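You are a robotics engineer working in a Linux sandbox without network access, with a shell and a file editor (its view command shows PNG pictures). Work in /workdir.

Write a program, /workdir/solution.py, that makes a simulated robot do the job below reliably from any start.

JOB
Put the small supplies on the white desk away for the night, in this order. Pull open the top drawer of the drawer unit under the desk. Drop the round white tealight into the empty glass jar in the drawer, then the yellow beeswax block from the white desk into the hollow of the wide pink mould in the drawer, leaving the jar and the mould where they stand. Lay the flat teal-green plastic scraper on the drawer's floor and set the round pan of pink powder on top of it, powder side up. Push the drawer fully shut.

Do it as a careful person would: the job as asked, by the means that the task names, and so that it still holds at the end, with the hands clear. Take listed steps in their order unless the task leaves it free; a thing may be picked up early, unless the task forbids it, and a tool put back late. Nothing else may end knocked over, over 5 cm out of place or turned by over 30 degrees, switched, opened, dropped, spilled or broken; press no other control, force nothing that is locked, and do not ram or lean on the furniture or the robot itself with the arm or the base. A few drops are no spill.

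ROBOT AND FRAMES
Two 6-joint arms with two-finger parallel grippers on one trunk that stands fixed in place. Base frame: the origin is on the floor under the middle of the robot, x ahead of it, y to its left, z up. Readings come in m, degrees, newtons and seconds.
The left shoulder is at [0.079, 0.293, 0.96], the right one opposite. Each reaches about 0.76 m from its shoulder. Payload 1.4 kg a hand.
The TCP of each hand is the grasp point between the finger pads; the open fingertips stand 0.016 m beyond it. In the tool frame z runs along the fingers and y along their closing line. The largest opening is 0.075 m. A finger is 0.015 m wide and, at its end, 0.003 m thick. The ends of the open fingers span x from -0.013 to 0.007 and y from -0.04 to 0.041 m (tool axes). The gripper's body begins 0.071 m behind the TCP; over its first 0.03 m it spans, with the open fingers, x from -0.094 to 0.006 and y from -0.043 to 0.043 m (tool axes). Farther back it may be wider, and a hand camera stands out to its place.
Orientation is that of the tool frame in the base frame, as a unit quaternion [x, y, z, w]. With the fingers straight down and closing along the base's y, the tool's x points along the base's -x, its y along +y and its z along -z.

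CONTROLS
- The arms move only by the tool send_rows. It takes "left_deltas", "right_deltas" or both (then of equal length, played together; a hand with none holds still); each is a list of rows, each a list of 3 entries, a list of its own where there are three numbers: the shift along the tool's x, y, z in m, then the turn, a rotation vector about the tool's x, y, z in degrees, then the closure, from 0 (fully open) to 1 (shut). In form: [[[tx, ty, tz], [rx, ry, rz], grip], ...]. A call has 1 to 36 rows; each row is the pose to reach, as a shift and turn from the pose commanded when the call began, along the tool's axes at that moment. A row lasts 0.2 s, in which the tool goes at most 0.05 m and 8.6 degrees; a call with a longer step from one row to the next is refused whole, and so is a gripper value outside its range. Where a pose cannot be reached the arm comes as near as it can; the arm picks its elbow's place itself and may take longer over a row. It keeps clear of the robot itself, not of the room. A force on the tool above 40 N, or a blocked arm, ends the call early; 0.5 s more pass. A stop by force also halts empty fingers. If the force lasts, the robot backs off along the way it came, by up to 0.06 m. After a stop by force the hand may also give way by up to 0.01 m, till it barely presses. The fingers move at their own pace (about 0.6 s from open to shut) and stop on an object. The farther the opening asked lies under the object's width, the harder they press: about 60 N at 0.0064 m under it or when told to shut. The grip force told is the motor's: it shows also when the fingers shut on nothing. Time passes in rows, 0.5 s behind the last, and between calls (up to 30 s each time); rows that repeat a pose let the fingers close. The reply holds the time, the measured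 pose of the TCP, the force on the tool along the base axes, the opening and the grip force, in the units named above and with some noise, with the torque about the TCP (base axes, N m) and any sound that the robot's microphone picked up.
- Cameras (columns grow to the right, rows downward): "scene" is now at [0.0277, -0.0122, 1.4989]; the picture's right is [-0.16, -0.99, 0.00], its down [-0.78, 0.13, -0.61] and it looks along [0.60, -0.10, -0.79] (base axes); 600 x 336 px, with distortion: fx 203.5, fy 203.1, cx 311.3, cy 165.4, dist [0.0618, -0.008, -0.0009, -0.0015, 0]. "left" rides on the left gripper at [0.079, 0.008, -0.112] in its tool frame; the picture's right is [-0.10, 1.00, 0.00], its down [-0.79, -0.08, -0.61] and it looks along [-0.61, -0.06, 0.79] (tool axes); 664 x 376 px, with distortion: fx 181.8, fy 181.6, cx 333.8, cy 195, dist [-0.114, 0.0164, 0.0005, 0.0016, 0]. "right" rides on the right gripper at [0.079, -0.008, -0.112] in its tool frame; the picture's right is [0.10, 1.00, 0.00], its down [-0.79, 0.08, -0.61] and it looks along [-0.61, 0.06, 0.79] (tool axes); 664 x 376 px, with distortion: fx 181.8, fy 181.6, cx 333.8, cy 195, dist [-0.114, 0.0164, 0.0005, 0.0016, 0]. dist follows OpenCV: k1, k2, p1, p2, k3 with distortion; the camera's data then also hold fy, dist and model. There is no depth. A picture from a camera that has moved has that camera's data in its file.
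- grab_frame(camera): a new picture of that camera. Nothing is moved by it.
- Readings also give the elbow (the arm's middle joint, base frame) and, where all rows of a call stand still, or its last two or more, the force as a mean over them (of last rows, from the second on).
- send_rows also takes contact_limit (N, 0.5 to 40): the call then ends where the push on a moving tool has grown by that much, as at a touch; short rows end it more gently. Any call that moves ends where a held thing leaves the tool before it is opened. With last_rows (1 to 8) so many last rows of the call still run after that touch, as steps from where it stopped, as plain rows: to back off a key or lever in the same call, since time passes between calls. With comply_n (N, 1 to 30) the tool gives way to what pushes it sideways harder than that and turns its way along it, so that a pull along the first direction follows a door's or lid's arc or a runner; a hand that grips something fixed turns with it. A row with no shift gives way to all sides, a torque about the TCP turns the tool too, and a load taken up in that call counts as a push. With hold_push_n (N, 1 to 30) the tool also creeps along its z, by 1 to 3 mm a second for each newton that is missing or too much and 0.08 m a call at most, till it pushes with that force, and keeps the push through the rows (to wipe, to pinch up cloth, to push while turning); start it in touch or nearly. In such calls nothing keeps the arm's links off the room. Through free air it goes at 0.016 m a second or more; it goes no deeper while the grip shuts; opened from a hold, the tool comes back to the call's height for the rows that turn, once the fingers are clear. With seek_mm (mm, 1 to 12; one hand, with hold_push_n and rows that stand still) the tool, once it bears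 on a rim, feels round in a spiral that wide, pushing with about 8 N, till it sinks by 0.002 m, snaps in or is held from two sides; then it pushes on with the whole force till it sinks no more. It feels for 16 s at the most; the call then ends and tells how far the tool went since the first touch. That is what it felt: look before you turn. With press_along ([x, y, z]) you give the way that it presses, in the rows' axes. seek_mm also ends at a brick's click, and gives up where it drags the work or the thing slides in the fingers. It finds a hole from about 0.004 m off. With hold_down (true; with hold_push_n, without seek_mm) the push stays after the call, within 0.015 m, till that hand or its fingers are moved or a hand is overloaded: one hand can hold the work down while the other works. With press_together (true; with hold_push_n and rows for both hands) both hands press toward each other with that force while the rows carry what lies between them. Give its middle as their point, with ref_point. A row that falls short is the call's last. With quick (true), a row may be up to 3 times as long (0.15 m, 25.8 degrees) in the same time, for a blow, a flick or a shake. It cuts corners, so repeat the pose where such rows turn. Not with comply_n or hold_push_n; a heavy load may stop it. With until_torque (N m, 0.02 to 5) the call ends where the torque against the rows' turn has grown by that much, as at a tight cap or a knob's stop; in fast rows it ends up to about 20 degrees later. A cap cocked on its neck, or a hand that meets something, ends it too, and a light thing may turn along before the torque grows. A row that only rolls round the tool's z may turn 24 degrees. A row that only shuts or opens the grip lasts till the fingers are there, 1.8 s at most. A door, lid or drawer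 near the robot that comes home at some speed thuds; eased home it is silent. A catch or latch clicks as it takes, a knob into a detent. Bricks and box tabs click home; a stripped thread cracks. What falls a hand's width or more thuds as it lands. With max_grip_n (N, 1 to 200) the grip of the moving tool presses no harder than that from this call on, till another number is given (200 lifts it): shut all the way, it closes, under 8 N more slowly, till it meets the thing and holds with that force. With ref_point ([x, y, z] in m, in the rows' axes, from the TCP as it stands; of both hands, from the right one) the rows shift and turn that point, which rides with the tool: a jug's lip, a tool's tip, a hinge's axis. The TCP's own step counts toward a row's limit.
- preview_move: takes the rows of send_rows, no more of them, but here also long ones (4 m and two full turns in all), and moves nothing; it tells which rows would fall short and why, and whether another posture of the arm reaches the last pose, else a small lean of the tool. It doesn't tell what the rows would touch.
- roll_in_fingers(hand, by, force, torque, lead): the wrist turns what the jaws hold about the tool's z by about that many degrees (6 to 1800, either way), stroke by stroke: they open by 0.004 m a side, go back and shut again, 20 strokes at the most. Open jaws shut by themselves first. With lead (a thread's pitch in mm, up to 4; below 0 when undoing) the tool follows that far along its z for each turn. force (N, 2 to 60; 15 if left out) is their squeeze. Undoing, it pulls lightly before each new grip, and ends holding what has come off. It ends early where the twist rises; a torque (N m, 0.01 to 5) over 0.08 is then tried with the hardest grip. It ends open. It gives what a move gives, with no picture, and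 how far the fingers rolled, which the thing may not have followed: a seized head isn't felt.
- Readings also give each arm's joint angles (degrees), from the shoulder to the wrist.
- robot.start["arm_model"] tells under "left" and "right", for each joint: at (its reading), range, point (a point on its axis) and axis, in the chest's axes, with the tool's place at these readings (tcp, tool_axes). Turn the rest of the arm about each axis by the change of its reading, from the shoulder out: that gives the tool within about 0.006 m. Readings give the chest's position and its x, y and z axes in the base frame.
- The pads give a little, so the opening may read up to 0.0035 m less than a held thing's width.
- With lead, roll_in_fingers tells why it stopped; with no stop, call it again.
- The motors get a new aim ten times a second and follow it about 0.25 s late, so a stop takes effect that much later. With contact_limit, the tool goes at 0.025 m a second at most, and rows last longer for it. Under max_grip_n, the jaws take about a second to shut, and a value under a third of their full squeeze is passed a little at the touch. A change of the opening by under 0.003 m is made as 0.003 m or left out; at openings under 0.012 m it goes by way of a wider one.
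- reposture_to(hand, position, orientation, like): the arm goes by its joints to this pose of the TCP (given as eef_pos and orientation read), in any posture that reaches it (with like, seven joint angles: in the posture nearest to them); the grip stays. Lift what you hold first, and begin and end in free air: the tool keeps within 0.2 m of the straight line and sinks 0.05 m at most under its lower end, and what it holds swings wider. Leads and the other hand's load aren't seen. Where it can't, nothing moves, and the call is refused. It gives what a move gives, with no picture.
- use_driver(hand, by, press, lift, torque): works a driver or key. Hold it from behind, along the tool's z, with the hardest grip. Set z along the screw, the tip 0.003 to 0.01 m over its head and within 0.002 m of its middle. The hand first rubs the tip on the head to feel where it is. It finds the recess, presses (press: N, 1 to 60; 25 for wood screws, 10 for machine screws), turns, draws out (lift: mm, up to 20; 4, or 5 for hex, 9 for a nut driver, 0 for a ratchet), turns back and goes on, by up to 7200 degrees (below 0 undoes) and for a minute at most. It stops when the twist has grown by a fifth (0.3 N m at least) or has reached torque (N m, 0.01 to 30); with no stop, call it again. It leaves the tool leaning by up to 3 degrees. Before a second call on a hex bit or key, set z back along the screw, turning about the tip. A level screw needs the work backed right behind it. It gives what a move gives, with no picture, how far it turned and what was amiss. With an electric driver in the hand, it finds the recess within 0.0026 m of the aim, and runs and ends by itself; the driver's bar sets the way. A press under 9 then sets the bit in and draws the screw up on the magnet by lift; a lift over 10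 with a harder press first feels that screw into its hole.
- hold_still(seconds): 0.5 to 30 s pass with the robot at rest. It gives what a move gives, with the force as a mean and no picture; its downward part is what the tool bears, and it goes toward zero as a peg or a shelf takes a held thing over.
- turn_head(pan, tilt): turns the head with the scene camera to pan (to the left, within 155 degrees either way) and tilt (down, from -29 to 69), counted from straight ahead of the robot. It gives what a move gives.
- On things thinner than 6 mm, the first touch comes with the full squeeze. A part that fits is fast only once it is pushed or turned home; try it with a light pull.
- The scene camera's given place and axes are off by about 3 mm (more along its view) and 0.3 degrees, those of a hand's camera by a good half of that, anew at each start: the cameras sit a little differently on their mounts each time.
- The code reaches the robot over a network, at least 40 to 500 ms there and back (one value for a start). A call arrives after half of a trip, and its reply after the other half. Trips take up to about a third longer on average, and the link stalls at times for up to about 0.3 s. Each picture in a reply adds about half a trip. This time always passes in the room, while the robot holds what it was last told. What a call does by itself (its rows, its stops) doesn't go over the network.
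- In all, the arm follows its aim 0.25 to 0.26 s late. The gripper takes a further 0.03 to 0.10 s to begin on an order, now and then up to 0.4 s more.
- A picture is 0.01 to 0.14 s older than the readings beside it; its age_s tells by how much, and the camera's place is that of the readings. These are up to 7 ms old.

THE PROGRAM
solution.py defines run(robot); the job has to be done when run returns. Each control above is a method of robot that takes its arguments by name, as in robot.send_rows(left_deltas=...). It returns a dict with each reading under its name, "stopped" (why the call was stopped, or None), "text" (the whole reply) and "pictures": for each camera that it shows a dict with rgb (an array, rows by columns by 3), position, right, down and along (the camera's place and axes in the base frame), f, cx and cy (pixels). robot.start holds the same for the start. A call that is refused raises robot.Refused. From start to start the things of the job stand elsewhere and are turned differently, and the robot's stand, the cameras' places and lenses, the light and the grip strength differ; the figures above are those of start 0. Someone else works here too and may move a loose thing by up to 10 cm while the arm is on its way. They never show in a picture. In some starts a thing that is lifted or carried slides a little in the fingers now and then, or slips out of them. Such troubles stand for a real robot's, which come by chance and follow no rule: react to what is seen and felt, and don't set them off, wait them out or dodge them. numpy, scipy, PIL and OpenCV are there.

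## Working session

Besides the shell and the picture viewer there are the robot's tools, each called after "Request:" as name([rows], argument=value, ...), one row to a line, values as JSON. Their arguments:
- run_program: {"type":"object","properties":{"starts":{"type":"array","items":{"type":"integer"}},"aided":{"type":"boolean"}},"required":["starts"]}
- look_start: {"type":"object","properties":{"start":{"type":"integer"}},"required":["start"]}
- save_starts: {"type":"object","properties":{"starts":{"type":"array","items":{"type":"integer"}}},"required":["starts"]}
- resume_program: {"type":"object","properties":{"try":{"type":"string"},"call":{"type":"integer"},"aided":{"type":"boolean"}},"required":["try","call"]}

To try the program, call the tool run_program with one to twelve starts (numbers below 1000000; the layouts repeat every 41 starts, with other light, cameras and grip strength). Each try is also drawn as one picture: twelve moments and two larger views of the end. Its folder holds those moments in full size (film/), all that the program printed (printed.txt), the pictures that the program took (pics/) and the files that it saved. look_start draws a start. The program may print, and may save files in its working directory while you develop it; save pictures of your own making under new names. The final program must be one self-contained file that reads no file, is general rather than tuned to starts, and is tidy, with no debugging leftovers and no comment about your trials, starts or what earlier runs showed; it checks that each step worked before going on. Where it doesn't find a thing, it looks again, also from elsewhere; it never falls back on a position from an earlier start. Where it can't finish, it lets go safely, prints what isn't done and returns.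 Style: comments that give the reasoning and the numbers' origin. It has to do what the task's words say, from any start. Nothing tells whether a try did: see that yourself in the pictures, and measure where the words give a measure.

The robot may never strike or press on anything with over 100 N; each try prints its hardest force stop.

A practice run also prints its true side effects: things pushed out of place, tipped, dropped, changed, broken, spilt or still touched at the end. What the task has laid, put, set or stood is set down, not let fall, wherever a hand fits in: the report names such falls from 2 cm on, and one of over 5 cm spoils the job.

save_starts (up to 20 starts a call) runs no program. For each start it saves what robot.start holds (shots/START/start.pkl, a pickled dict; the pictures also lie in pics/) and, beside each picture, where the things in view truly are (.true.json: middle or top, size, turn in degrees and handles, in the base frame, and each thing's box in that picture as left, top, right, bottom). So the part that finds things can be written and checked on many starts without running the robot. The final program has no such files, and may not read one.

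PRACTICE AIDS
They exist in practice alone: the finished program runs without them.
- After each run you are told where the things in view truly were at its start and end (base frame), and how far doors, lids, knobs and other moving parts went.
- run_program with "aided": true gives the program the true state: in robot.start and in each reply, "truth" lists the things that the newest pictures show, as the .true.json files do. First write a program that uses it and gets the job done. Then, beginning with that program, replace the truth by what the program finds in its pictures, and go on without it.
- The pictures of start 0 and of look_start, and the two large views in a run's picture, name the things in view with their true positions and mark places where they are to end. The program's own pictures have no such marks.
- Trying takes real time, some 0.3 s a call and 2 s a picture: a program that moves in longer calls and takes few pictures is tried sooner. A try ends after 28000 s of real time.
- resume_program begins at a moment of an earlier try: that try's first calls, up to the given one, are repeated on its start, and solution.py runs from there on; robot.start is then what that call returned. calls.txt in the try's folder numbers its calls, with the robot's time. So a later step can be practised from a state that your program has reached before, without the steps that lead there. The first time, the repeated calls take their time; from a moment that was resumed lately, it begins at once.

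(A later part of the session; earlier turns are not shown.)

```bash
cd /workdir && cat -n src/p4*.py
```

```text
     1	# ------------------------------------------------------------------ pictures
     2	class View:
     3	    """A picture with its camera. `hidden` marks where the robot itself is in the way."""
     4	
     5	    def __init__(self, picture):
     6	        self.rgb = picture["rgb"].astype(np.float32)
     7	        self.grey = self.rgb.mean(2)
     8	        self.focal = np.array([picture["f"], picture.get("fy", picture["f"])])
     9	        self.centre = np.array([picture["cx"], picture["cy"]])
    10	        self.dist = np.array(picture.get("dist", np.zeros(5)), float)
    11	        self.pos = np.array(picture["position"], float)
    12	        self.rot = Rotation.from_matrix(np.stack([picture[k] for k in ("right", "down", "along")], 1)).as_matrix()
    13	        self.hidden = np.zeros(self.grey.shape, np.uint8)
    14	
    15	    def pixels(self, local, limit=5.5):
    16	        """Pixels of points given in the camera's own axes; far outside where there are none."""
    17	        xy = local[..., :2] / np.maximum(local[..., 2:], 1e-4)
    18	        x, y, r2 = xy[..., 0], xy[..., 1], (xy ** 2).sum(-1)
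    19	        k1, k2, p1, p2, _ = self.dist
    20	        bent = xy * (1 + k1 * r2 + k2 * r2 * r2)[..., None] + np.stack(
    21	            [2 * p1 * x * y + p2 * (r2 + 2 * x * x), p1 * (r2 + 2 * y * y) + 2 * p2 * x * y], -1)
    22	        return np.where((r2 < limit)[..., None], bent * self.focal + self.centre, -999.0)
    23	
    24	    def project(self, points):
    25	        return self.pixels((points - self.pos) @ self.rot)
    26	
    27	    def ray(self, uv):
    28	        """The directions in which pixels look."""
    29	        xy = (uv - self.centre) / self.focal
    30	        for _ in range(12):
    31	            local = np.concatenate([xy, np.ones_like(xy[..., :1])], -1)
    32	            xy = np.clip(xy + (uv - self.pixels(local, np.inf)) / self.focal, -2.5, 2.5)
    33	        return unit(local) @ self.rot.T
    34	
    35	    def meet(self, uv, z):
    36	        """Where the pixels' rays meet a level."""
    37	        ray = self.ray(uv)
    38	        return self.pos + ray * (z - self.pos[2]) / np.minimum(ray[..., 2:], -1e-3)
    39	
    40	    def at(self, uv, image):
    41	        """The image between its pixels; NaN outside of it and behind the robot."""
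    42	        place = [uv[..., 1], uv[..., 0]]
    43	        blocked = map_coordinates(self.hidden, place, order=0, cval=1) > 0
    44	        return np.where(blocked, np.nan, map_coordinates(image, place, order=1, mode="nearest"))
    45	
    46	    def sample(self, points, image):
    47	        return self.at(self.project(points), image)
    48	
    49	    def hide_balls(self, centres, radii):
    50	        """Mark spheres as hidden, by their outline as seen from the camera."""
    51	        angles = np.linspace(0, 2 * np.pi, 14)[:, None]
    52	        for centre, radius in zip(centres, radii):
    53	            sight = centre - self.pos
    54	            side = unit(np.cross(sight, [0.3, 0.5, 0.8]))
    55	            rim = centre + radius * (np.cos(angles) * side + np.sin(angles) * np.cross(unit(sight), side))
    56	            self.hide_hull(rim)
    57	
    58	    def hide_hull(self, points, grow=0):
    59	        uv = self.project(points)
    60	        uv = uv[uv[:, 0] > -999]
    61	        if len(uv) > 2:
    62	            hull = cv2.convexHull(np.round(uv).astype(np.int32))
    63	            cv2.fillConvexPoly(self.hidden, hull, 1)
    64	            if grow:
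    65	                cv2.polylines(self.hidden, [hull], True, 1, 2 * grow)
    66	
    67	    def hide_robot(self, arms):
    68	        x, y, z = combos([-0.08, 0.16], np.linspace(-0.42, 0.42, 15), [0.865, 0.9])
    69	        self.hide_hull(np.stack([x, y, z], 1))
    70	        for arm in arms:
    71	            centres, radii = arm.spheres(arm.q)
    72	            shoulder, elbow = forward(arm.hand, arm.q)[2][:2]
    73	            self.hide_balls(centres, radii + 0.012)
    74	            self.hide_balls(shoulder + np.linspace(-0.15, 1, 8)[:, None] * (elbow - shoulder), [0.052] * 8)
    75	
    76	    def segments(self):
    77	        """Straight edges: for each, the normal of its plane of sight, the ray to its middle
    78	        (both in the camera's axes) and the angle that it spans."""
    79	        x, y = np.meshgrid(np.arange(-420.0, 420), np.arange(-260.0, 240))
    80	        focal = self.focal[0]
    81	        uv = self.pixels(np.stack([x / focal, y / focal, np.ones_like(x)], -1)).astype(np.float32)
    82	        flat = cv2.remap(self.grey, uv[..., 0], uv[..., 1], cv2.INTER_CUBIC, borderMode=cv2.BORDER_REPLICATE)
    83	        found = cv2.createLineSegmentDetector(cv2.LSD_REFINE_STD, 0.8, 0.8, 1.0).detect(
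    84	            flat.clip(0, 255).astype(np.uint8))[0]
    85	        ends = np.zeros((0, 2, 2)) if found is None else found.reshape(-1, 2, 2)
    86	        rays = unit(np.concatenate([(ends - [420, 260]) / focal, np.ones(ends.shape[:2] + (1,))], -1))
    87	        share = np.linspace(0, 1, 9)[:, None]
    88	        along = self.pixels(rays[:, :1] * (1 - share) + rays[:, 1:] * share)
    89	        normals = np.cross(rays[:, 0], rays[:, 1])
    90	        span = np.linalg.norm(normals, axis=1)
    91	        keep = (span > 0.07) & (np.isnan(self.at(along, self.grey)).mean(1) < 0.3)
    92	        return unit(normals[keep]), unit(rays[keep].sum(1)), span[keep]
    93	
    94	
    95	def robust_step(residual, jacobian, sigma, prior_info, prior_pull, scale):
    96	    """One Gauss-Newton step in which residuals well beyond `scale` lose their weight."""
    97	    weight = 1 / (1 + (residual / scale) ** 2) ** 2 / sigma ** 2
    98	    info = jacobian.T @ (jacobian * weight[:, None]) + prior_info
    99	    return -np.linalg.solve(info, jacobian.T @ (weight * residual) + prior_info @ prior_pull), info
   100	
   101	
   102	def learn_tilt(arm, view):
   103	    """Most straight edges in the room run along the desk's three axes. How they lie in a hand's
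   104	    picture tells the hand's true orientation to about 0.3 degrees, and so the arm's offsets."""
   105	    normals, middles, span = view.segments()
   106	    sigma = np.hypot(0.004 / span, 0.004)           # 0.75 px over the length, and 0.25 degrees
   107	    angles = tool_angles(arm.q)
   108	    in_tool = tool_axes(*angles).T @ view.rot
   109	
   110	    def misfit(offset):
   111	        axes = (tool_axes(*(angles + offset)) @ in_tool).T @ arm.world.axes
   112	        return normals @ axes / np.maximum(np.sqrt(1 - (middles @ axes) ** 2), 0.2)
   113	
   114	    # Play in the gears shifts the offsets a little from posture to posture.
   115	    cov = arm.offset_cov + np.eye(4) * rad(0.25) ** 2
   116	    offset, rows, info = arm.offset.copy(), np.arange(len(span)), np.linalg.inv(cov)
   117	    for width in (0.06, 0.03, 0.015, 0.008, 0.004, 0, 0, 0):
   118	        all_three = misfit(offset)
   119	        nearest = np.abs(all_three).argmin(1)
   120	        residual = all_three[rows, nearest]
   121	        jacobian = np.stack([(misfit(offset + 1e-5 * e)[rows, nearest] - residual) / 1e-5 for e in np.eye(4)], 1)
   122	        step, info = robust_step(residual, jacobian, sigma, np.linalg.inv(cov), offset - arm.offset,
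   123	                                 2 * np.hypot(sigma, width))
   124	        offset += step
   125	    arm.offset, arm.offset_cov = offset, np.linalg.inv(info)
   126	
   127	
   128	def hand_view(arm, picture):
   129	    """The view of a hand's camera, put where the camera truly is."""
   130	    view = View(picture)
   131	    pos, read, _ = forward(arm.hand, arm.q)
   132	    view.hide_robot([arm.other])
   133	    for side in (1, -1):                            # its own fingers and body
   134	        pad = arm.width / 2
   135	        finger = [[x, side * (pad + y), z] for x, z, thick in ((0.007, 0.016, 0.003), (-0.006, 0.016, 0.003),
   136	                  (0.008, -0.058, 0.026), (-0.095, -0.058, 0.026)) for y in (0, thick)]
   137	        view.hide_hull(pos + np.array(finger) @ read.T, grow=5)
   138	    body = np.stack(combos([-0.095, 0.008], [-0.048, 0.048], [-0.056, -0.087]), 1)
   139	    view.hide_hull(pos + body @ read.T, grow=4)
   140	    column = np.stack(combos([-0.06, -0.012], [-0.032, 0.032], [-0.08, -0.11, -0.13]), 1)
   141	    view.hide_hull(pos + column @ read.T, grow=4)
   142	    learn_tilt(arm, view)
   143	    true_pos, true_rot = arm.pose()
   144	    view.pos, view.rot = true_pos + true_rot @ read.T @ (view.pos - pos), true_rot @ read.T @ view.rot
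   145	    return view
   146	
   147	
   148	def edge_offsets(view, uv, normals, image, reach):
   149	    """Where along each normal (px, within `reach`) the image falls most steeply, and how steeply
   150	    (NaN where that cannot be seen)."""
   151	    steps = np.arange(-reach, reach + 0.1, 0.5)
   152	    profile = view.at(uv[:, None] + steps[:, None] * normals[:, None], image)
   153	    fall = gaussian_filter1d(-np.gradient(profile, 0.5, axis=1), 1.0, axis=1, truncate=2)
   154	    blocked = np.isnan(fall[:, len(steps) // 2])
   155	    fall = np.nan_to_num(fall)
   156	    k, rows = fall[:, 1:-1].argmax(1) + 1, np.arange(len(uv))
   157	    before, peak, after = fall[rows, k - 1], fall[rows, k], fall[rows, k + 1]
   158	    strength = np.where((before == 0) | (after == 0) | (peak < np.maximum(before, after)), 0, peak)
   159	    return steps[k] + 0.5 * summit(before, peak, after), np.where(blocked, np.nan, strength)
   160	
   161	
   162	def summit(before, peak, after):
   163	    """Where the parabola through three evenly spaced values is highest, in steps from the middle one."""
   164	    return np.clip(0.5 * (before - after) / np.minimum(before - 2 * peak + after, -1e-9), -1, 1)
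   165	
   166	
   167	# ------------------------------------------------------------ finding the desk
   168	def find_desk(view):
   169	    """The desk frame (origin, heading) to a centimetre or two: where the desk's top best covers what
   170	    is white in the picture, with the wooden desk at its far end. None if nothing looks like it."""
   171	    # The room's level edges run two ways, at right angles: this gives the heading but for quarter turns.
   172	    normals, _, span = view.segments()
   173	    level = np.cross(normals @ view.rot.T, UP)
   174	    headings, trial = np.arctan2(level[:, 1], level[:, 0]), rad(np.arange(0, 90, 0.25))
   175	    votes = (span * np.exp(-(wrap(trial[:, None] - headings, np.pi / 2) / rad(1.2)) ** 2)).sum(1)
   176	    # The top is the brightest thing in the room. Against that, in log units, its dimmest part is 0.2
   177	    # darker and 0.07 redder; the floor is at least 0.33 darker and 0.11 redder, the wood 0.6 redder.
   178	    red, _, blue = np.moveaxis(np.log(view.rgb + 8), 2, 0)
   179	    brightest = blue > np.percentile(blue, 95)
   180	    warm = red - blue - np.median((red - blue)[brightest])
   181	    white = np.clip((blue - np.median(blue[brightest]) - 1.5 * warm + 0.38) / 0.1, -1, 1)
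   182	    wooden = np.clip((warm - 0.4) / 0.1, -1, 1)
   183	    cell = 0.005
   184	    a, u = np.meshgrid(np.arange(-1.6, 0.4, cell), np.arange(-2.0, 1.3, cell), indexing="ij")
   185	
   186	    def total(image, a0, a1, u0, u1):
   187	        """For each cell as the frame's origin, the integral of what is seen of `image` over a rectangle."""
   188	        sums = cv2.integral(np.nan_to_num(view.sample(plane, image))) * cell ** 2
   189	        rows = [np.clip(np.arange(len(a)) + round(end / cell), 0, len(a))[:, None] for end in (a0, a1)]
   190	        cols = [np.clip(np.arange(a.shape[1]) + round(end / cell), 0, a.shape[1]) for end in (u0, u1)]
   191	        return sums[rows[1], cols[1]] - sums[rows[0], cols[1]] - sums[rows[1], cols[0]] + sums[rows[0], cols[0]]
   192	
   193	    best = (0.05, None)                 # m2 of white, at the least
   194	    for heading in trial[votes.argmax()] + np.arange(4) * np.pi / 2:
   195	        plane = np.stack([a, u, np.full_like(a, DESK_TOP)], -1) @ turn(2, heading).T
   196	        # Clutter covers half of the top behind the clear strip, so there dark counts for little.
   197	        score = (total(white, -CLEAR_DEPTH, DESK_EDGE, DESK_START, DESK_END) + total(wooden, -0.25, 0.3, -1.1, DESK_START)
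   198	                 + total(0.4 * white + 0.25, -0.7, -CLEAR_DEPTH, DESK_START, DESK_END))
   199	        # The handle faces the robot, and is ahead of it and within its reach.
   200	        score[(a > -0.03) | (plane[..., 0] < 0.15) | (np.hypot(a, u) > 0.9)] = 0
   201	        k = np.unravel_index(score.argmax(), score.shape)
   202	        if score[k] > best[0]:
   203	            best = (score[k], (plane[k] * [1, 1, 0], wrap(heading)))
   204	    return best[1]
   205	
   206	
   207	def fit_desk(view, world):
   208	    """Refine the desk frame by the top's front edge and one of its ends, to a fraction of a pixel,
   209	    if enough of them is in sight."""
   210	    # Each edge: its two ends in the desk frame, with the white side on the left. The front edge looks
   211	    # 4 mm farther out than it is, since its bright face shows as well.
   212	    edges = [((DESK_EDGE + 0.004, -0.46, DESK_TOP), (DESK_EDGE + 0.004, DESK_END - 0.01, DESK_TOP)),
   213	             ((-0.01, DESK_END, DESK_TOP), (-0.33, DESK_END, DESK_TOP)),
   214	             ((-0.25, DESK_START, DESK_TOP), (-0.02, DESK_START, DESK_TOP))]
   215	    points = np.vstack([np.linspace(*edge, 50) for edge in edges])
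   216	    along = np.repeat([unit(np.subtract(end, start)) for start, end in edges], 50, axis=0)
   217	    start = fit = np.r_[world.origin[:2], world.heading]
   218	
   219	    def place(x, shift=0.0):
   220	        return view.project(np.r_[x[:2], 0] + (points + shift) @ turn(2, x[2]).T)
   221	
   222	    for reach in (5, 3, 2, 2):
   223	        uv = place(fit)
   224	        run = unit(place(fit, 0.001 * along) - uv)
   225	        normals = np.stack([-run[:, 1], run[:, 0]], 1)
   226	        offset, strength = edge_offsets(view, uv, normals, view.grey, reach)
   227	        jacobian = np.stack([((place(fit + 1e-5 * e) - uv) * normals).sum(1) / 1e-5 for e in np.eye(3)], 1)
   228	        good = strength > 2
   229	        counts = good.reshape(-1, 50).sum(1)
   230	        if min(counts[0], counts[1:].max()) < 10:
   231	            return
   232	        good[100:] &= counts[1] < 20    # the head's aim is off by 0.3 degrees: the far end is the last resort
   233	        fit = fit + robust_step(-offset[good], jacobian[good], 1.0, np.diag(1 / np.square([0.03, 0.03, 0.002])), fit - start, reach / 2)[0]
   234	    world.origin, world.heading = np.r_[fit[:2], 0], fit[2]
   235	
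   236	
   237	def find_front(view, world):
   238	    """How far the drawer's front is from where it was expected, as a hand's camera sees it from
   239	    close by: the shift that best lays the panel's upper and lower edge and the shiny bar on the picture."""
   240	    light, along = gaussian_filter(np.log(view.grey + 8), 0.6), world.axes[:, 1]
   241	    a, z = combos(*[np.arange(-0.033, 0.0331, 0.0015)] * 2)
   242	
   243	    def edge(line_a, line_z, half, aside=0.0):
   244	        points = world.point(world.opening + line_a + a[:, None], np.linspace(-half, half, 24), line_z + z[:, None])
   245	        sight = points - view.pos
   246	        across = unit(np.cross(along, sight))
   247	        step = across * 0.004 * np.linalg.norm(sight, axis=-1, keepdims=True)       # about 0.7 px
   248	        points = points + aside * across
   249	        return np.nan_to_num(np.tanh((view.sample(points + step, light) - view.sample(points - step, light)) / 0.08))
   250	
   251	    score = sum(np.abs(edge(PANEL_FACE, level, PANEL_HALF - 0.02).mean(1)) for level in (PANEL_TOP, PANEL_FOOT))
   252	    for aside, weight in ((0.0, 0.2), (0.003, 0.3), (0.006, 0.6), (0.0105, -0.5), (0.014, -0.3)):
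   253	        score += weight * sum(np.abs(edge(0.0, BAR_Z, 0.06, side * aside)).mean(1) for side in (1, -1))
   254	    k = (score - 0.08 * (a ** 2 + z ** 2) / 0.015 ** 2).argmax()
   255	    return np.array([a[k], 0, z[k]]) @ world.axes.T
   256	
   257	
```

```bash
cd /workdir && cat -n src/p5*.py
```

```text
     1	# -------------------------------------------------------------- finding things
     2	# The coloured part of each thing, from the middle of its foot, as measured in close pictures. Of the
     3	# pan it is the powder. The scraper is ground to an edge at one end, and the mould tapers to its foot.
     4	SHAPE = {"pan": circle(0.0217, 0.012),
     5	         "block": np.vstack([rounded(0.0435, 0.0285, 0.001, 0), rounded(0.0435, 0.0285, 0.001, 0.0155)]),
     6	         "scraper": np.vstack([rounded(0.0735, 0.0485, 0.004, 0), rounded(0.049, 0.0485, 0.003, 0.0065, -0.012)]),
     7	         "mould": np.vstack([rounded(0.1, 0.1, 0.012, 0), rounded(0.11, 0.11, 0.012, 0.033)])}
     8	# Colours in the plane of log(R/G) and log(B/G): the hue's range in degrees and the least saturation.
     9	COLOUR = {"block": (-95, -52, 0.25), "scraper": (155, 215, 0.17), "pan": (11, 50, 0.22),
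    10	          "mould": (9, 45, 0.4), "roller": (-15, 10, 0.4), "pegs": (-80, -40, 0.17)}
    11	# The colourless things are drawn, as upright cones (radius and height of both ends, in mm) painted one
    12	# over the other, with the log of their brightness against the surroundings as fitted to close
    13	# pictures. The tealight: its shadow, the cup's wall, the cup's inside, the wax and the wick. The jar:
    14	# its thick foot, its wall, the hollow, the bright rim and the mouth.
    15	DRAWING = {name: [(np.vstack([circle(r0, z0), circle(r1, z1)]) / 1000, shade) for r0, z0, r1, z1, shade in cones]
    16	           for name, cones in {
    17	    "tealight": [(22.5, 0, 19, 17, -0.07), (19, 0, 19, 17, -0.12), (19, 17, 19, 17, -0.19),
    18	                 (18, 15.5, 18, 15.5, 0.04), (0.6, 15.5, 0.6, 19.5, -0.22)],
    19	    "jar": [(25.5, 0, 31.5, 68, -0.03), (25, 15, 33, 68, 0.13), (20, 12, 31, 68, 0.03),
    20	            (31.5, 68, 31.5, 68, 0.2), (27.6, 68, 27.6, 68, 0.04)]}.items()}
    21	# The least match for a thing that is expected at a place, and for one that might be anywhere. In plain
    22	# view the tealight scores 0.6 to 0.9 and the jar 0.3 to 0.75; other things up to 0.55 and 0.4.
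    23	KNOWN_MATCH, NEW_MATCH = {"tealight": 0.45, "jar": 0.28}, {"tealight": 0.6, "jar": 0.45}
    24	GRAIN = 0.007               # detail fainter than this (in log brightness) is the camera's own
    25	
    26	
    27	def regions(world):
    28	    """Where loose things can lie: the level of the desk and of the drawer's floor, each with its
    29	    bounds (a from, a to, u from, u to)."""
    30	    found = {DESK_TOP: (-CLEAR_DEPTH, DESK_EDGE, -0.62, DESK_END)}
    31	    if world.opening > 0.3:
    32	        found[FLOOR_Z] = (PANEL_FACE, world.opening + INNER_FRONT, -INNER_HALF, INNER_HALF)
    33	    return found
    34	
    35	
    36	def within(world, points, bounds, margin=0.0):
    37	    a, u, _ = np.moveaxis(world.local(points), -1, 0)
    38	    return (a > bounds[0] + margin) & (a < bounds[1] - margin) & (u > bounds[2] + margin) & (u < bounds[3] - margin)
    39	
    40	
    41	def cuts(eye, points, solid):
    42	    """Whether the straight line from `eye` to each point passes through a box."""
    43	    x, y, yaw, half_l, half_w, _, low, high = solid
    44	    middle, half = np.array([x, y, (low + high) / 2]), np.array([half_l, half_w, (high - low) / 2])
    45	    begin, run = (eye - middle) @ turn(2, yaw), (points - eye) @ turn(2, yaw) + 1e-9
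    46	    one, two = (-half - begin) / run, (half - begin) / run
    47	    return np.maximum(np.minimum(one, two).max(-1), 0) < np.minimum(np.maximum(one, two).min(-1), 1)
    48	
    49	
    50	def screened(world, eye, points, also=()):
    51	    """Whether the furniture, or a thing named in `also`, stands between `eye` and each point."""
    52	    solids, names = world.solids(), ("desk", "unit", "panel", "near_wall", "far_wall", "front_wall") + also
    53	    return np.any([cuts(eye, points, solids[name]) for name in names if name in solids], axis=0)
    54	
    55	
    56	def detail(image):
    57	    """Fine detail alone, without the grain and without soft shadows and gleams."""
    58	    return cv2.GaussianBlur(image, (0, 0), 0.7) - cv2.GaussianBlur(image, (0, 0), 2.5)
    59	
    60	
    61	class Sight:
    62	    """What one view shows of the loose things."""
    63	
    64	    def __init__(self, view, world):
    65	        self.view, self.world = view, world
    66	        # The desk and the drawer are white, so their middle colour is the camera's cast.
    67	        white = np.vstack([world.point(*combos(np.linspace(a0, a1, 24)[1:-1], np.linspace(u0, u1, 30)[1:-1]), level + 0.001)
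    68	                           for level, (a0, a1, u0, u1) in regions(world).items()])
    69	        white = white[self.in_sight(white)]
    70	        tint = np.stack([view.sample(white, view.rgb[..., k]) for k in range(3)], 1)
    71	        tint = np.median((tint + 1) / (tint + 1).mean(1, keepdims=True), axis=0) if len(white) > 10 else np.ones(3)
    72	        self.rgb = view.rgb / np.float32(tint)
    73	        light = np.log(self.rgb + 10)
    74	        self.chroma = light[..., [0, 2]] - light[..., 1:2]
    75	        smooth = cv2.GaussianBlur(self.chroma, (0, 0), 0.7)
    76	        self.hue = np.degrees(np.arctan2(smooth[..., 1], smooth[..., 0]))
    77	        self.saturation = np.hypot(smooth[..., 0], smooth[..., 1])
    78	        # Hard edges and glints are held down, or they would drown the faint ones that are sought.
    79	        # From straight above, the jar's rim is less bright than speckled, so speckle counts as brightness.
    80	        grey = light.mean(2)
    81	        speckle = np.minimum(np.abs(grey - cv2.GaussianBlur(grey, (0, 0), 0.7)), 0.03)
    82	        self.fine = {name: 0.07 * np.tanh(detail(image) / 0.07)
    83	                     for name, image in (("tealight", grey), ("jar", grey + 8 * speckle))}
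    84	
    85	    def in_sight(self, points):
    86	        """Which points are in the picture, with neither the robot nor the furniture before them."""
    87	        return np.isfinite(self.view.sample(points, self.view.grey)) & ~screened(self.world, self.view.pos, points)
    88	
    89	    # ---- coloured things
    90	    def coloured(self, name):
    91	        low, high, least = COLOUR[name]
    92	        return ((self.hue - low) % 360 < high - low) & (self.saturation > least) & (self.view.hidden == 0)
    93	
    94	    def cover(self, points):
    95	        """The pixels in sight within the outline of some points."""
    96	        mask, uv = np.zeros_like(self.view.hidden), self.view.project(points)
    97	        uv = uv[uv[:, 0] > -999]
    98	        if len(uv) > 2:
    99	            cv2.fillConvexPoly(mask, cv2.convexHull(np.int32(np.round(8 * uv))), 1, shift=3)
   100	        return (mask > 0) & (self.view.hidden == 0)
   101	
   102	    def fit(self, name, start, spread, reaches=(10, 7, 4, 3, 2, 2)):
   103	        """Fit a thing's outline to the edges of its colour. `start` is x, y, z and heading, and
   104	        `spread` how well each is known. Gives the fit and the shares of the outline that are in
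   105	        sight and that match."""
   106	        view, hue = self.view, rad(np.mean(COLOUR[name][:2]))
   107	        start, info = np.array(start, float), np.diag(1 / np.square(spread))
   108	        fit, axis = start.copy(), np.float32([np.cos(hue), np.sin(hue)])
   109	        # Ratios of colours take no notice of shading, but only differences put a blurred edge where it is.
   110	        coarse, exact = self.chroma @ axis, (self.rgb[..., [0, 2]] - self.rgb[..., 1:2]) @ axis / 60
   111	
   112	        def body(x):
   113	            return SHAPE[name] @ turn(2, x[3]).T + x[:3]
   114	
   115	        for reach in reaches:
   116	            local = (body(fit) - view.pos) @ view.rot
   117	            if local[:, 2].min() < 0.02:
   118	                return fit, 0.0, 0.0
   119	            flat = local[:, :2] / local[:, 2:]
   120	            first = cv2.convexHull(np.float32(flat), returnPoints=False)[:, 0]
   121	            second = np.roll(first, -1)
   122	            along = np.r_[0, np.cumsum(np.linalg.norm(flat[second] - flat[first], axis=1) + 1e-9)]
   123	            marks = np.interp((np.arange(64) + 0.5) / 64 * along[-1], along, np.arange(len(along)))
   124	            first, second, share = first[marks.astype(int)], second[marks.astype(int)], marks[:, None] % 1
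   125	
   126	            def outline(x, on=0.0):
   127	                return body(x)[first] * (1 - share - on) + body(x)[second] * (share + on)
   128	
   129	            uv = view.project(outline(fit))
   130	            run = unit(view.project(outline(fit, 0.01)) - uv)
   131	            normals = np.stack([run[:, 1], -run[:, 0]], 1)
   132	            offset, strength = edge_offsets(view, uv, normals, coarse if reach > 3 else exact, reach)
   133	            seen = np.isfinite(strength) & self.in_sight(outline(fit) + 0.012 * UP)
   134	            good = seen & (strength > 0.03)
   135	            jacobian = np.stack([((view.project(outline(fit + 1e-5 * e)) - uv) * normals).sum(1) / 1e-5
   136	                                 for e in np.eye(4)], 1)[good]
   137	            step = np.zeros(4)
   138	            for scale in (2 * reach, reach, reach / 2):
   139	                step += robust_step(jacobian @ step - offset[good], jacobian, 0.8, info, fit + step - start, scale)[0]
   140	            fit += step
   141	        close = np.abs(jacobian @ step - offset[good]) < 0.9
   142	        return fit, seen.mean(), close.sum() / max(seen.sum(), 1)
   143	
   144	    def search_coloured(self, name, level, known):
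   145	        """Of the patches of a thing's colour, the one that its shape fits best: foot and heading, or None."""
   146	        view, mask, middle = self.view, self.coloured(name), SHAPE[name].mean(0) * UP
   147	        bounds = regions(self.world).get(DESK_TOP if level > PANEL_TOP else FLOOR_Z)
   148	        _, labels, stats, centres = cv2.connectedComponentsWithStats(np.uint8(mask))
   149	        best = (0.55, None)
   150	
   151	        def overlap(x, patch):
   152	            shown = self.cover(SHAPE[name] @ turn(2, x[3]).T + x[:3])
   153	            return (shown & mask).sum() / max((shown | patch).sum(), 1)
   154	
   155	        for k in np.argsort(-stats[1:, 4])[:12] + 1:
   156	            patch, pos = labels == k, view.meet(centres[k], level + middle[2]) - middle
   157	            if not (bounds and within(self.world, pos, bounds, -0.01) and self.in_sight(pos[None] + middle + 0.01 * UP)[0]):
   158	                continue
   159	            if not 0.25 < stats[k, 4] / max(self.cover(SHAPE[name] + pos).sum(), 1) < 2.5 or stats[k, 4] < 8:
   160	                continue
   161	            if name == "block" and level < PANEL_TOP and np.median(self.saturation[patch]) < 0.37:
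   162	                continue                # the wooden pegs in the drawer have nearly its hue, but are paler
   163	            starts = [np.r_[pos, yaw] for yaw in rad(np.arange(0, 1 if name == "pan" else 180, 15))]
   164	            starts += [np.r_[known.pos, known.yaw]] if known else []
   165	            start = max(starts, key=lambda x: overlap(x, patch))
   166	            for half_turn in (0, np.pi) if name == "scraper" else (0,):
   167	                fit, seen, match = self.fit(name, start + [0, 0, 0, half_turn], [0.03, 0.03, 0.012, 0.3])
   168	                fit, seen, match = self.fit(name, fit, [0.05, 0.05, 0.03, 0.3], (4, 3, 2))
   169	                quality = 0.5 * (overlap(fit, patch) + match)
   170	                if seen > 0.55 and match > 0.4 and abs(fit[2] - level) < 0.05 and quality > best[0]:
   171	                    best = (quality, fit)
   172	        return best[1]
   173	
   174	    # ---- colourless things
   175	    def match(self, name, pos, reach):
   176	        """Slide the drawing of a thing at `pos` over the picture, by up to `reach` px. Gives how well
   177	        it matches at best and the place there, at the same distance. The measure is the mean of the
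   178	        correlations of its six sectors, so that no single strong edge passes for the thing."""
   179	        view, top = self.view, pos + SIZE[name][2] * UP
   180	        patches, middle = [view.project(pos + points) for points, _ in DRAWING[name]], view.project(top)
   181	        corner = np.floor(np.vstack(patches).min(0)).astype(int) - 4
   182	        size = np.ceil(np.vstack(patches).max(0)).astype(int) + 5 - corner
   183	        if corner.min() < -900 or size.max() > 200:
   184	            return 0.0, pos
   185	        canvas = np.zeros(4 * size[::-1], np.float32)
   186	        for uv, (_, shade) in zip(patches, DRAWING[name]):
   187	            cv2.fillConvexPoly(canvas, cv2.convexHull(np.int32(np.round(32 * (uv - corner) + 12))), shade, shift=3)
   188	        drawing = detail(cv2.resize(canvas, tuple(size), interpolation=cv2.INTER_AREA))
   189	        shift = np.float32([[1, 0, reach - corner[0]], [0, 1, reach - corner[1]]])
   190	        window, hidden = (cv2.warpAffine(image, shift, tuple(size + 2 * reach)) for image in (self.fine[name], view.hidden))
   191	        window[hidden > 0] = 0
   192	        inked = cv2.dilate(np.abs(drawing), np.ones((3, 3))) > 0.004
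   193	        x, y = np.meshgrid(*[np.arange(n) - at for n, at in zip(size, middle - corner)])
   194	        sector, score = np.int32(np.arctan2(y, x) % (2 * np.pi) // (np.pi / 3)), 0.0
   195	        for k in range(6):
   196	            weight = np.float32(inked & (sector == k))
   197	            power = np.maximum(cv2.matchTemplate(window ** 2, weight, cv2.TM_CCORR), 0) + GRAIN ** 2 * weight.sum()
   198	            score = score + (cv2.matchTemplate(window, drawing * weight, cv2.TM_CCORR)
   199	                             / np.sqrt(power * (drawing ** 2 * weight).sum() + 1e-12) / 6)
   200	        row, col = np.add(np.unravel_index(score[1:-1, 1:-1].argmax(), (2 * reach - 1,) * 2), 1)
   201	        across, down = score[row, col - 1:col + 2], score[row - 1:row + 2, col]
   202	        part = np.array([summit(*across), summit(*down)])
   203	        best = score[row, col] + 0.25 * part @ [across[2] - across[0], down[2] - down[0]]
   204	        ray = view.ray(middle + [col, row] + part - reach)
   205	        return best, pos + view.pos + ray * np.linalg.norm(top - view.pos) - top
   206	
   207	    def match_freely(self, name, pos, reach=3):
   208	        """The same, with the distance found from the thing's size."""
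   209	        def tries(scales, reach):
   210	            sight = pos + SIZE[name][2] * UP - self.view.pos
   211	            return [self.match(name, pos + scale * sight, reach) for scale in scales], sight
   212	
   213	        pos = max(tries([-0.06, 0, 0.06], reach)[0], key=lambda one: one[0])[1]
   214	        fine, sight = tries(np.arange(-0.08, 0.081, 0.02), 3)
   215	        scores = np.array([score for score, _ in fine])
   216	        k = scores[1:-1].argmax() + 1
   217	        return scores[k], fine[k][1] + 0.02 * summit(*gaussian_filter1d(scores, 0.7)[k - 1:k + 2]) * sight
   218	
   219	    def scale(self, points):
   220	        """Pixels to a metre at some points, the way in which the lens stretches them most."""
   221	        return np.max([np.linalg.norm(self.view.project(points + 0.01 * axis) - self.view.project(points), axis=-1)
   222	                       for axis in np.eye(3)], axis=0) / 0.01
   223	
   224	    def follow_drawn(self, name, pos, reach):
   225	        """How well a colourless thing matches within `reach` (m) of where it should be, and its foot."""
   226	        top = pos + SIZE[name][2] * UP
   227	        if not self.in_sight(top + circle(0.015, 0)).any() or not 170 < self.scale(top) < 3000:
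   228	            return 0.0, pos
   229	        return self.match_freely(name, pos, int(reach * self.scale(top)) + 3)
   230	
   231	    def search_drawn(self, name, level):
   232	        """The same anywhere on a level. At a flat angle any straight edge looks like a rim, so such
   233	        places are left to other views."""
   234	        view, rise, bounds = self.view, SIZE[name][2] * UP, regions(self.world)[level]
   235	        seeds = self.world.point(*combos(np.arange(*bounds[:2], 0.035) + 0.02, np.arange(*bounds[2:], 0.035) + 0.02), level)
   236	        scales = self.scale(seeds + rise)
   237	        usable = self.in_sight(seeds + rise) & (unit(view.pos - seeds - rise)[:, 2] > 0.4) & (scales > 170) & (scales < 3000)
   238	        tries = [self.match(name, seed, int(0.022 * scale) + 2) for seed, scale in zip(seeds[usable], scales[usable])]
   239	        found = []
   240	        for _, pos in sorted(tries, key=lambda one: -one[0])[:6]:
   241	            pos = view.meet(view.project(pos + rise), level + rise[2]) - rise
   242	            tint = self.saturation[self.cover(pos + rise + circle(0.022, 0))]
   243	            if within(self.world, pos, bounds, 0.005) and len(tint) and np.median(tint) < 0.13:
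   244	                found.append(self.match_freely(name, pos))
   245	        return max(found, key=lambda one: one[0], default=(0.0, None))
   246	
   247	    def wax_in(self, jar):
   248	        """How much it looks as if the tealight stood in the jar, whose floor is 7.5 mm high: up to 0.34
   249	        for an empty jar. Through the glass the drawing matches poorly, but the wax is brighter than the
   250	        ring round it, and an empty jar's middle is darker."""
   251	        foot, light = jar.pos + 0.0075 * UP, np.log(self.view.grey + 10)
   252	        x, y = combos(*[[0, -0.003, 0.003]] * 2)
   253	        places = foot + np.stack([x, y, 0 * x], 1)[:, None]
   254	        disc, ring = (self.view.sample(places + np.vstack([circle(r / 1000, 0.0165) for r in radii]), light)
   255	                      for radii in ((6, 10, 13, 15.5), (20.5, 22, 23.5)))
   256	        if np.isnan(disc).mean() > 0.3 or not self.in_sight(foot[None] + 0.017 * UP)[0]:
   257	            return 0.0
   258	        contrast = np.nanpercentile(disc, 30, axis=1) - np.nanmedian(ring, axis=1)
   259	        return self.follow_drawn("tealight", foot, 0.01)[0] + contrast[0] + contrast.max()
   260	
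   261	    # ---- any thing
   262	    def find(self, name, level):
   263	        """Foot and heading of the thing that rests on `level`, or None. How far off it is comes from its size."""
   264	        known = self.world.things.get(name)
   265	        known = known if known and abs(known.pos[2] - level) < 0.05 else None
   266	        if name not in DRAWING:
   267	            return self.search_coloured(name, level, known)
   268	        score, pos = self.follow_drawn(name, known.pos, 0.025) if known else (0.0, None)
   269	        if score < NEW_MATCH[name]:
   270	            new_score, new_pos = self.search_drawn(name, level)
   271	            score, pos = (new_score, new_pos) if new_score > NEW_MATCH[name] else (score, pos)
   272	        return np.r_[pos, 0] if score > KNOWN_MATCH[name] else None
   273	
   274	    def survey(self, levels, unsure):
   275	        """Those things that are in sight, each on one of the `levels` given by its name, and how much
   276	        higher the camera truly is than was thought, where its height is `unsure` (m)."""
   277	        found = {}
   278	        for name in levels:
   279	            for level in levels[name]:
   280	                fit = self.find(name, level) if name not in found and level in regions(self.world) else None
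   281	                if fit is None:
   282	                    continue
   283	                top = fit[:3] + SIZE[name][2] * UP
   284	                sight = top - self.view.pos
   285	                # From afar and at a flat angle, the place is too uncertain; and a vessel's own parts can pass for a supply.
   286	                if np.linalg.norm(sight) > 0.2 and unit(sight)[2] > -0.35 or name in SUPPLIES and self.in_vessel(top, level):
   287	                    continue
   288	                # Its size tells the thing's height to 1.5 % and 0.3 px, the camera's aim to 0.3 degrees and 1 mm.
   289	                by_size = (0.015 ** 2 + (0.3 / (SIZE[name][1] * self.scale(top))) ** 2) * sight[2] ** 2
   290	                found[name] = (fit, level, sight, by_size, 0.005 ** 2 * sight @ sight + 0.001 ** 2)
   291	        gaps = np.array([level - fit[2] for fit, level, *_ in found.values()])
   292	        sigma, rise = np.sqrt([by_size + by_aim for *_, by_size, by_aim in found.values()]), 0.0
   293	        for scale in (1.0, 6 * sigma, 3 * sigma):
   294	            rise += robust_step(rise - gaps, np.ones((len(gaps), 1)), sigma, np.eye(1) / unsure ** 2, [rise], scale)[0][0]
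   295	        things = {}
   296	        for name, (fit, level, sight, by_size, by_aim) in found.items():
   297	            pos = fit[:3] + sight / sight[2] * (level - fit[2] - rise) * by_size / (by_size + by_aim)
   298	            things[name] = Thing(name, [*pos[:2], level], fit[3])
   299	        return things, rise
   300	
   301	    def in_vessel(self, point, level):
   302	        """Whether the line of sight through a point leads into the jar or the mould."""
   303	        uv = self.view.project(point)
   304	        return level == FLOOR_Z and any(
   305	            distance(self.view.meet(uv, level + 0.02), self.world.things[name].solid()) < 0
   306	            for name in VESSELS if name in self.world.things)
   307	
   308	    def bystander(self, name, level):
   309	        """The rectangle round a coloured thing that is only to be kept clear of. If it is partly
   310	        hidden, what was known of it before is kept."""
   311	        mask = self.coloured(name)
   312	        for thing in self.world.things.values():
   313	            if thing.name not in BYSTANDERS:
   314	                mask &= ~self.cover(thing.outline(0.008))
   315	        rows, cols = np.nonzero(mask)
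   316	        points = self.view.meet(np.stack([cols, rows], 1).astype(float), level + 0.008)
   317	        steep = unit(self.view.pos - points)[:, 2] > 0.35
   318	        points = points[steep & within(self.world, points, regions(self.world)[level], 0.004) & self.in_sight(points)]
   319	        if len(points) >= 12:
   320	            points = points[np.linalg.norm(points - np.median(points, axis=0), axis=1) < 0.075]
   321	        if len(points) < 12:
   322	            return None
   323	        middle, sides, angle = cv2.minAreaRect(np.float32(points[:, :2]))
   324	        thing = Thing(name, [*middle, level], rad(angle), (*sides, 0.016, 0.002))
   325	        whole = name not in self.world.things or self.in_sight(thing.outline(0.01) + 0.001 * UP).all()
   326	        return thing if whole and 0.05 < max(sides) < 0.15 and min(sides) > 0.015 else None
   327	
   328	
```

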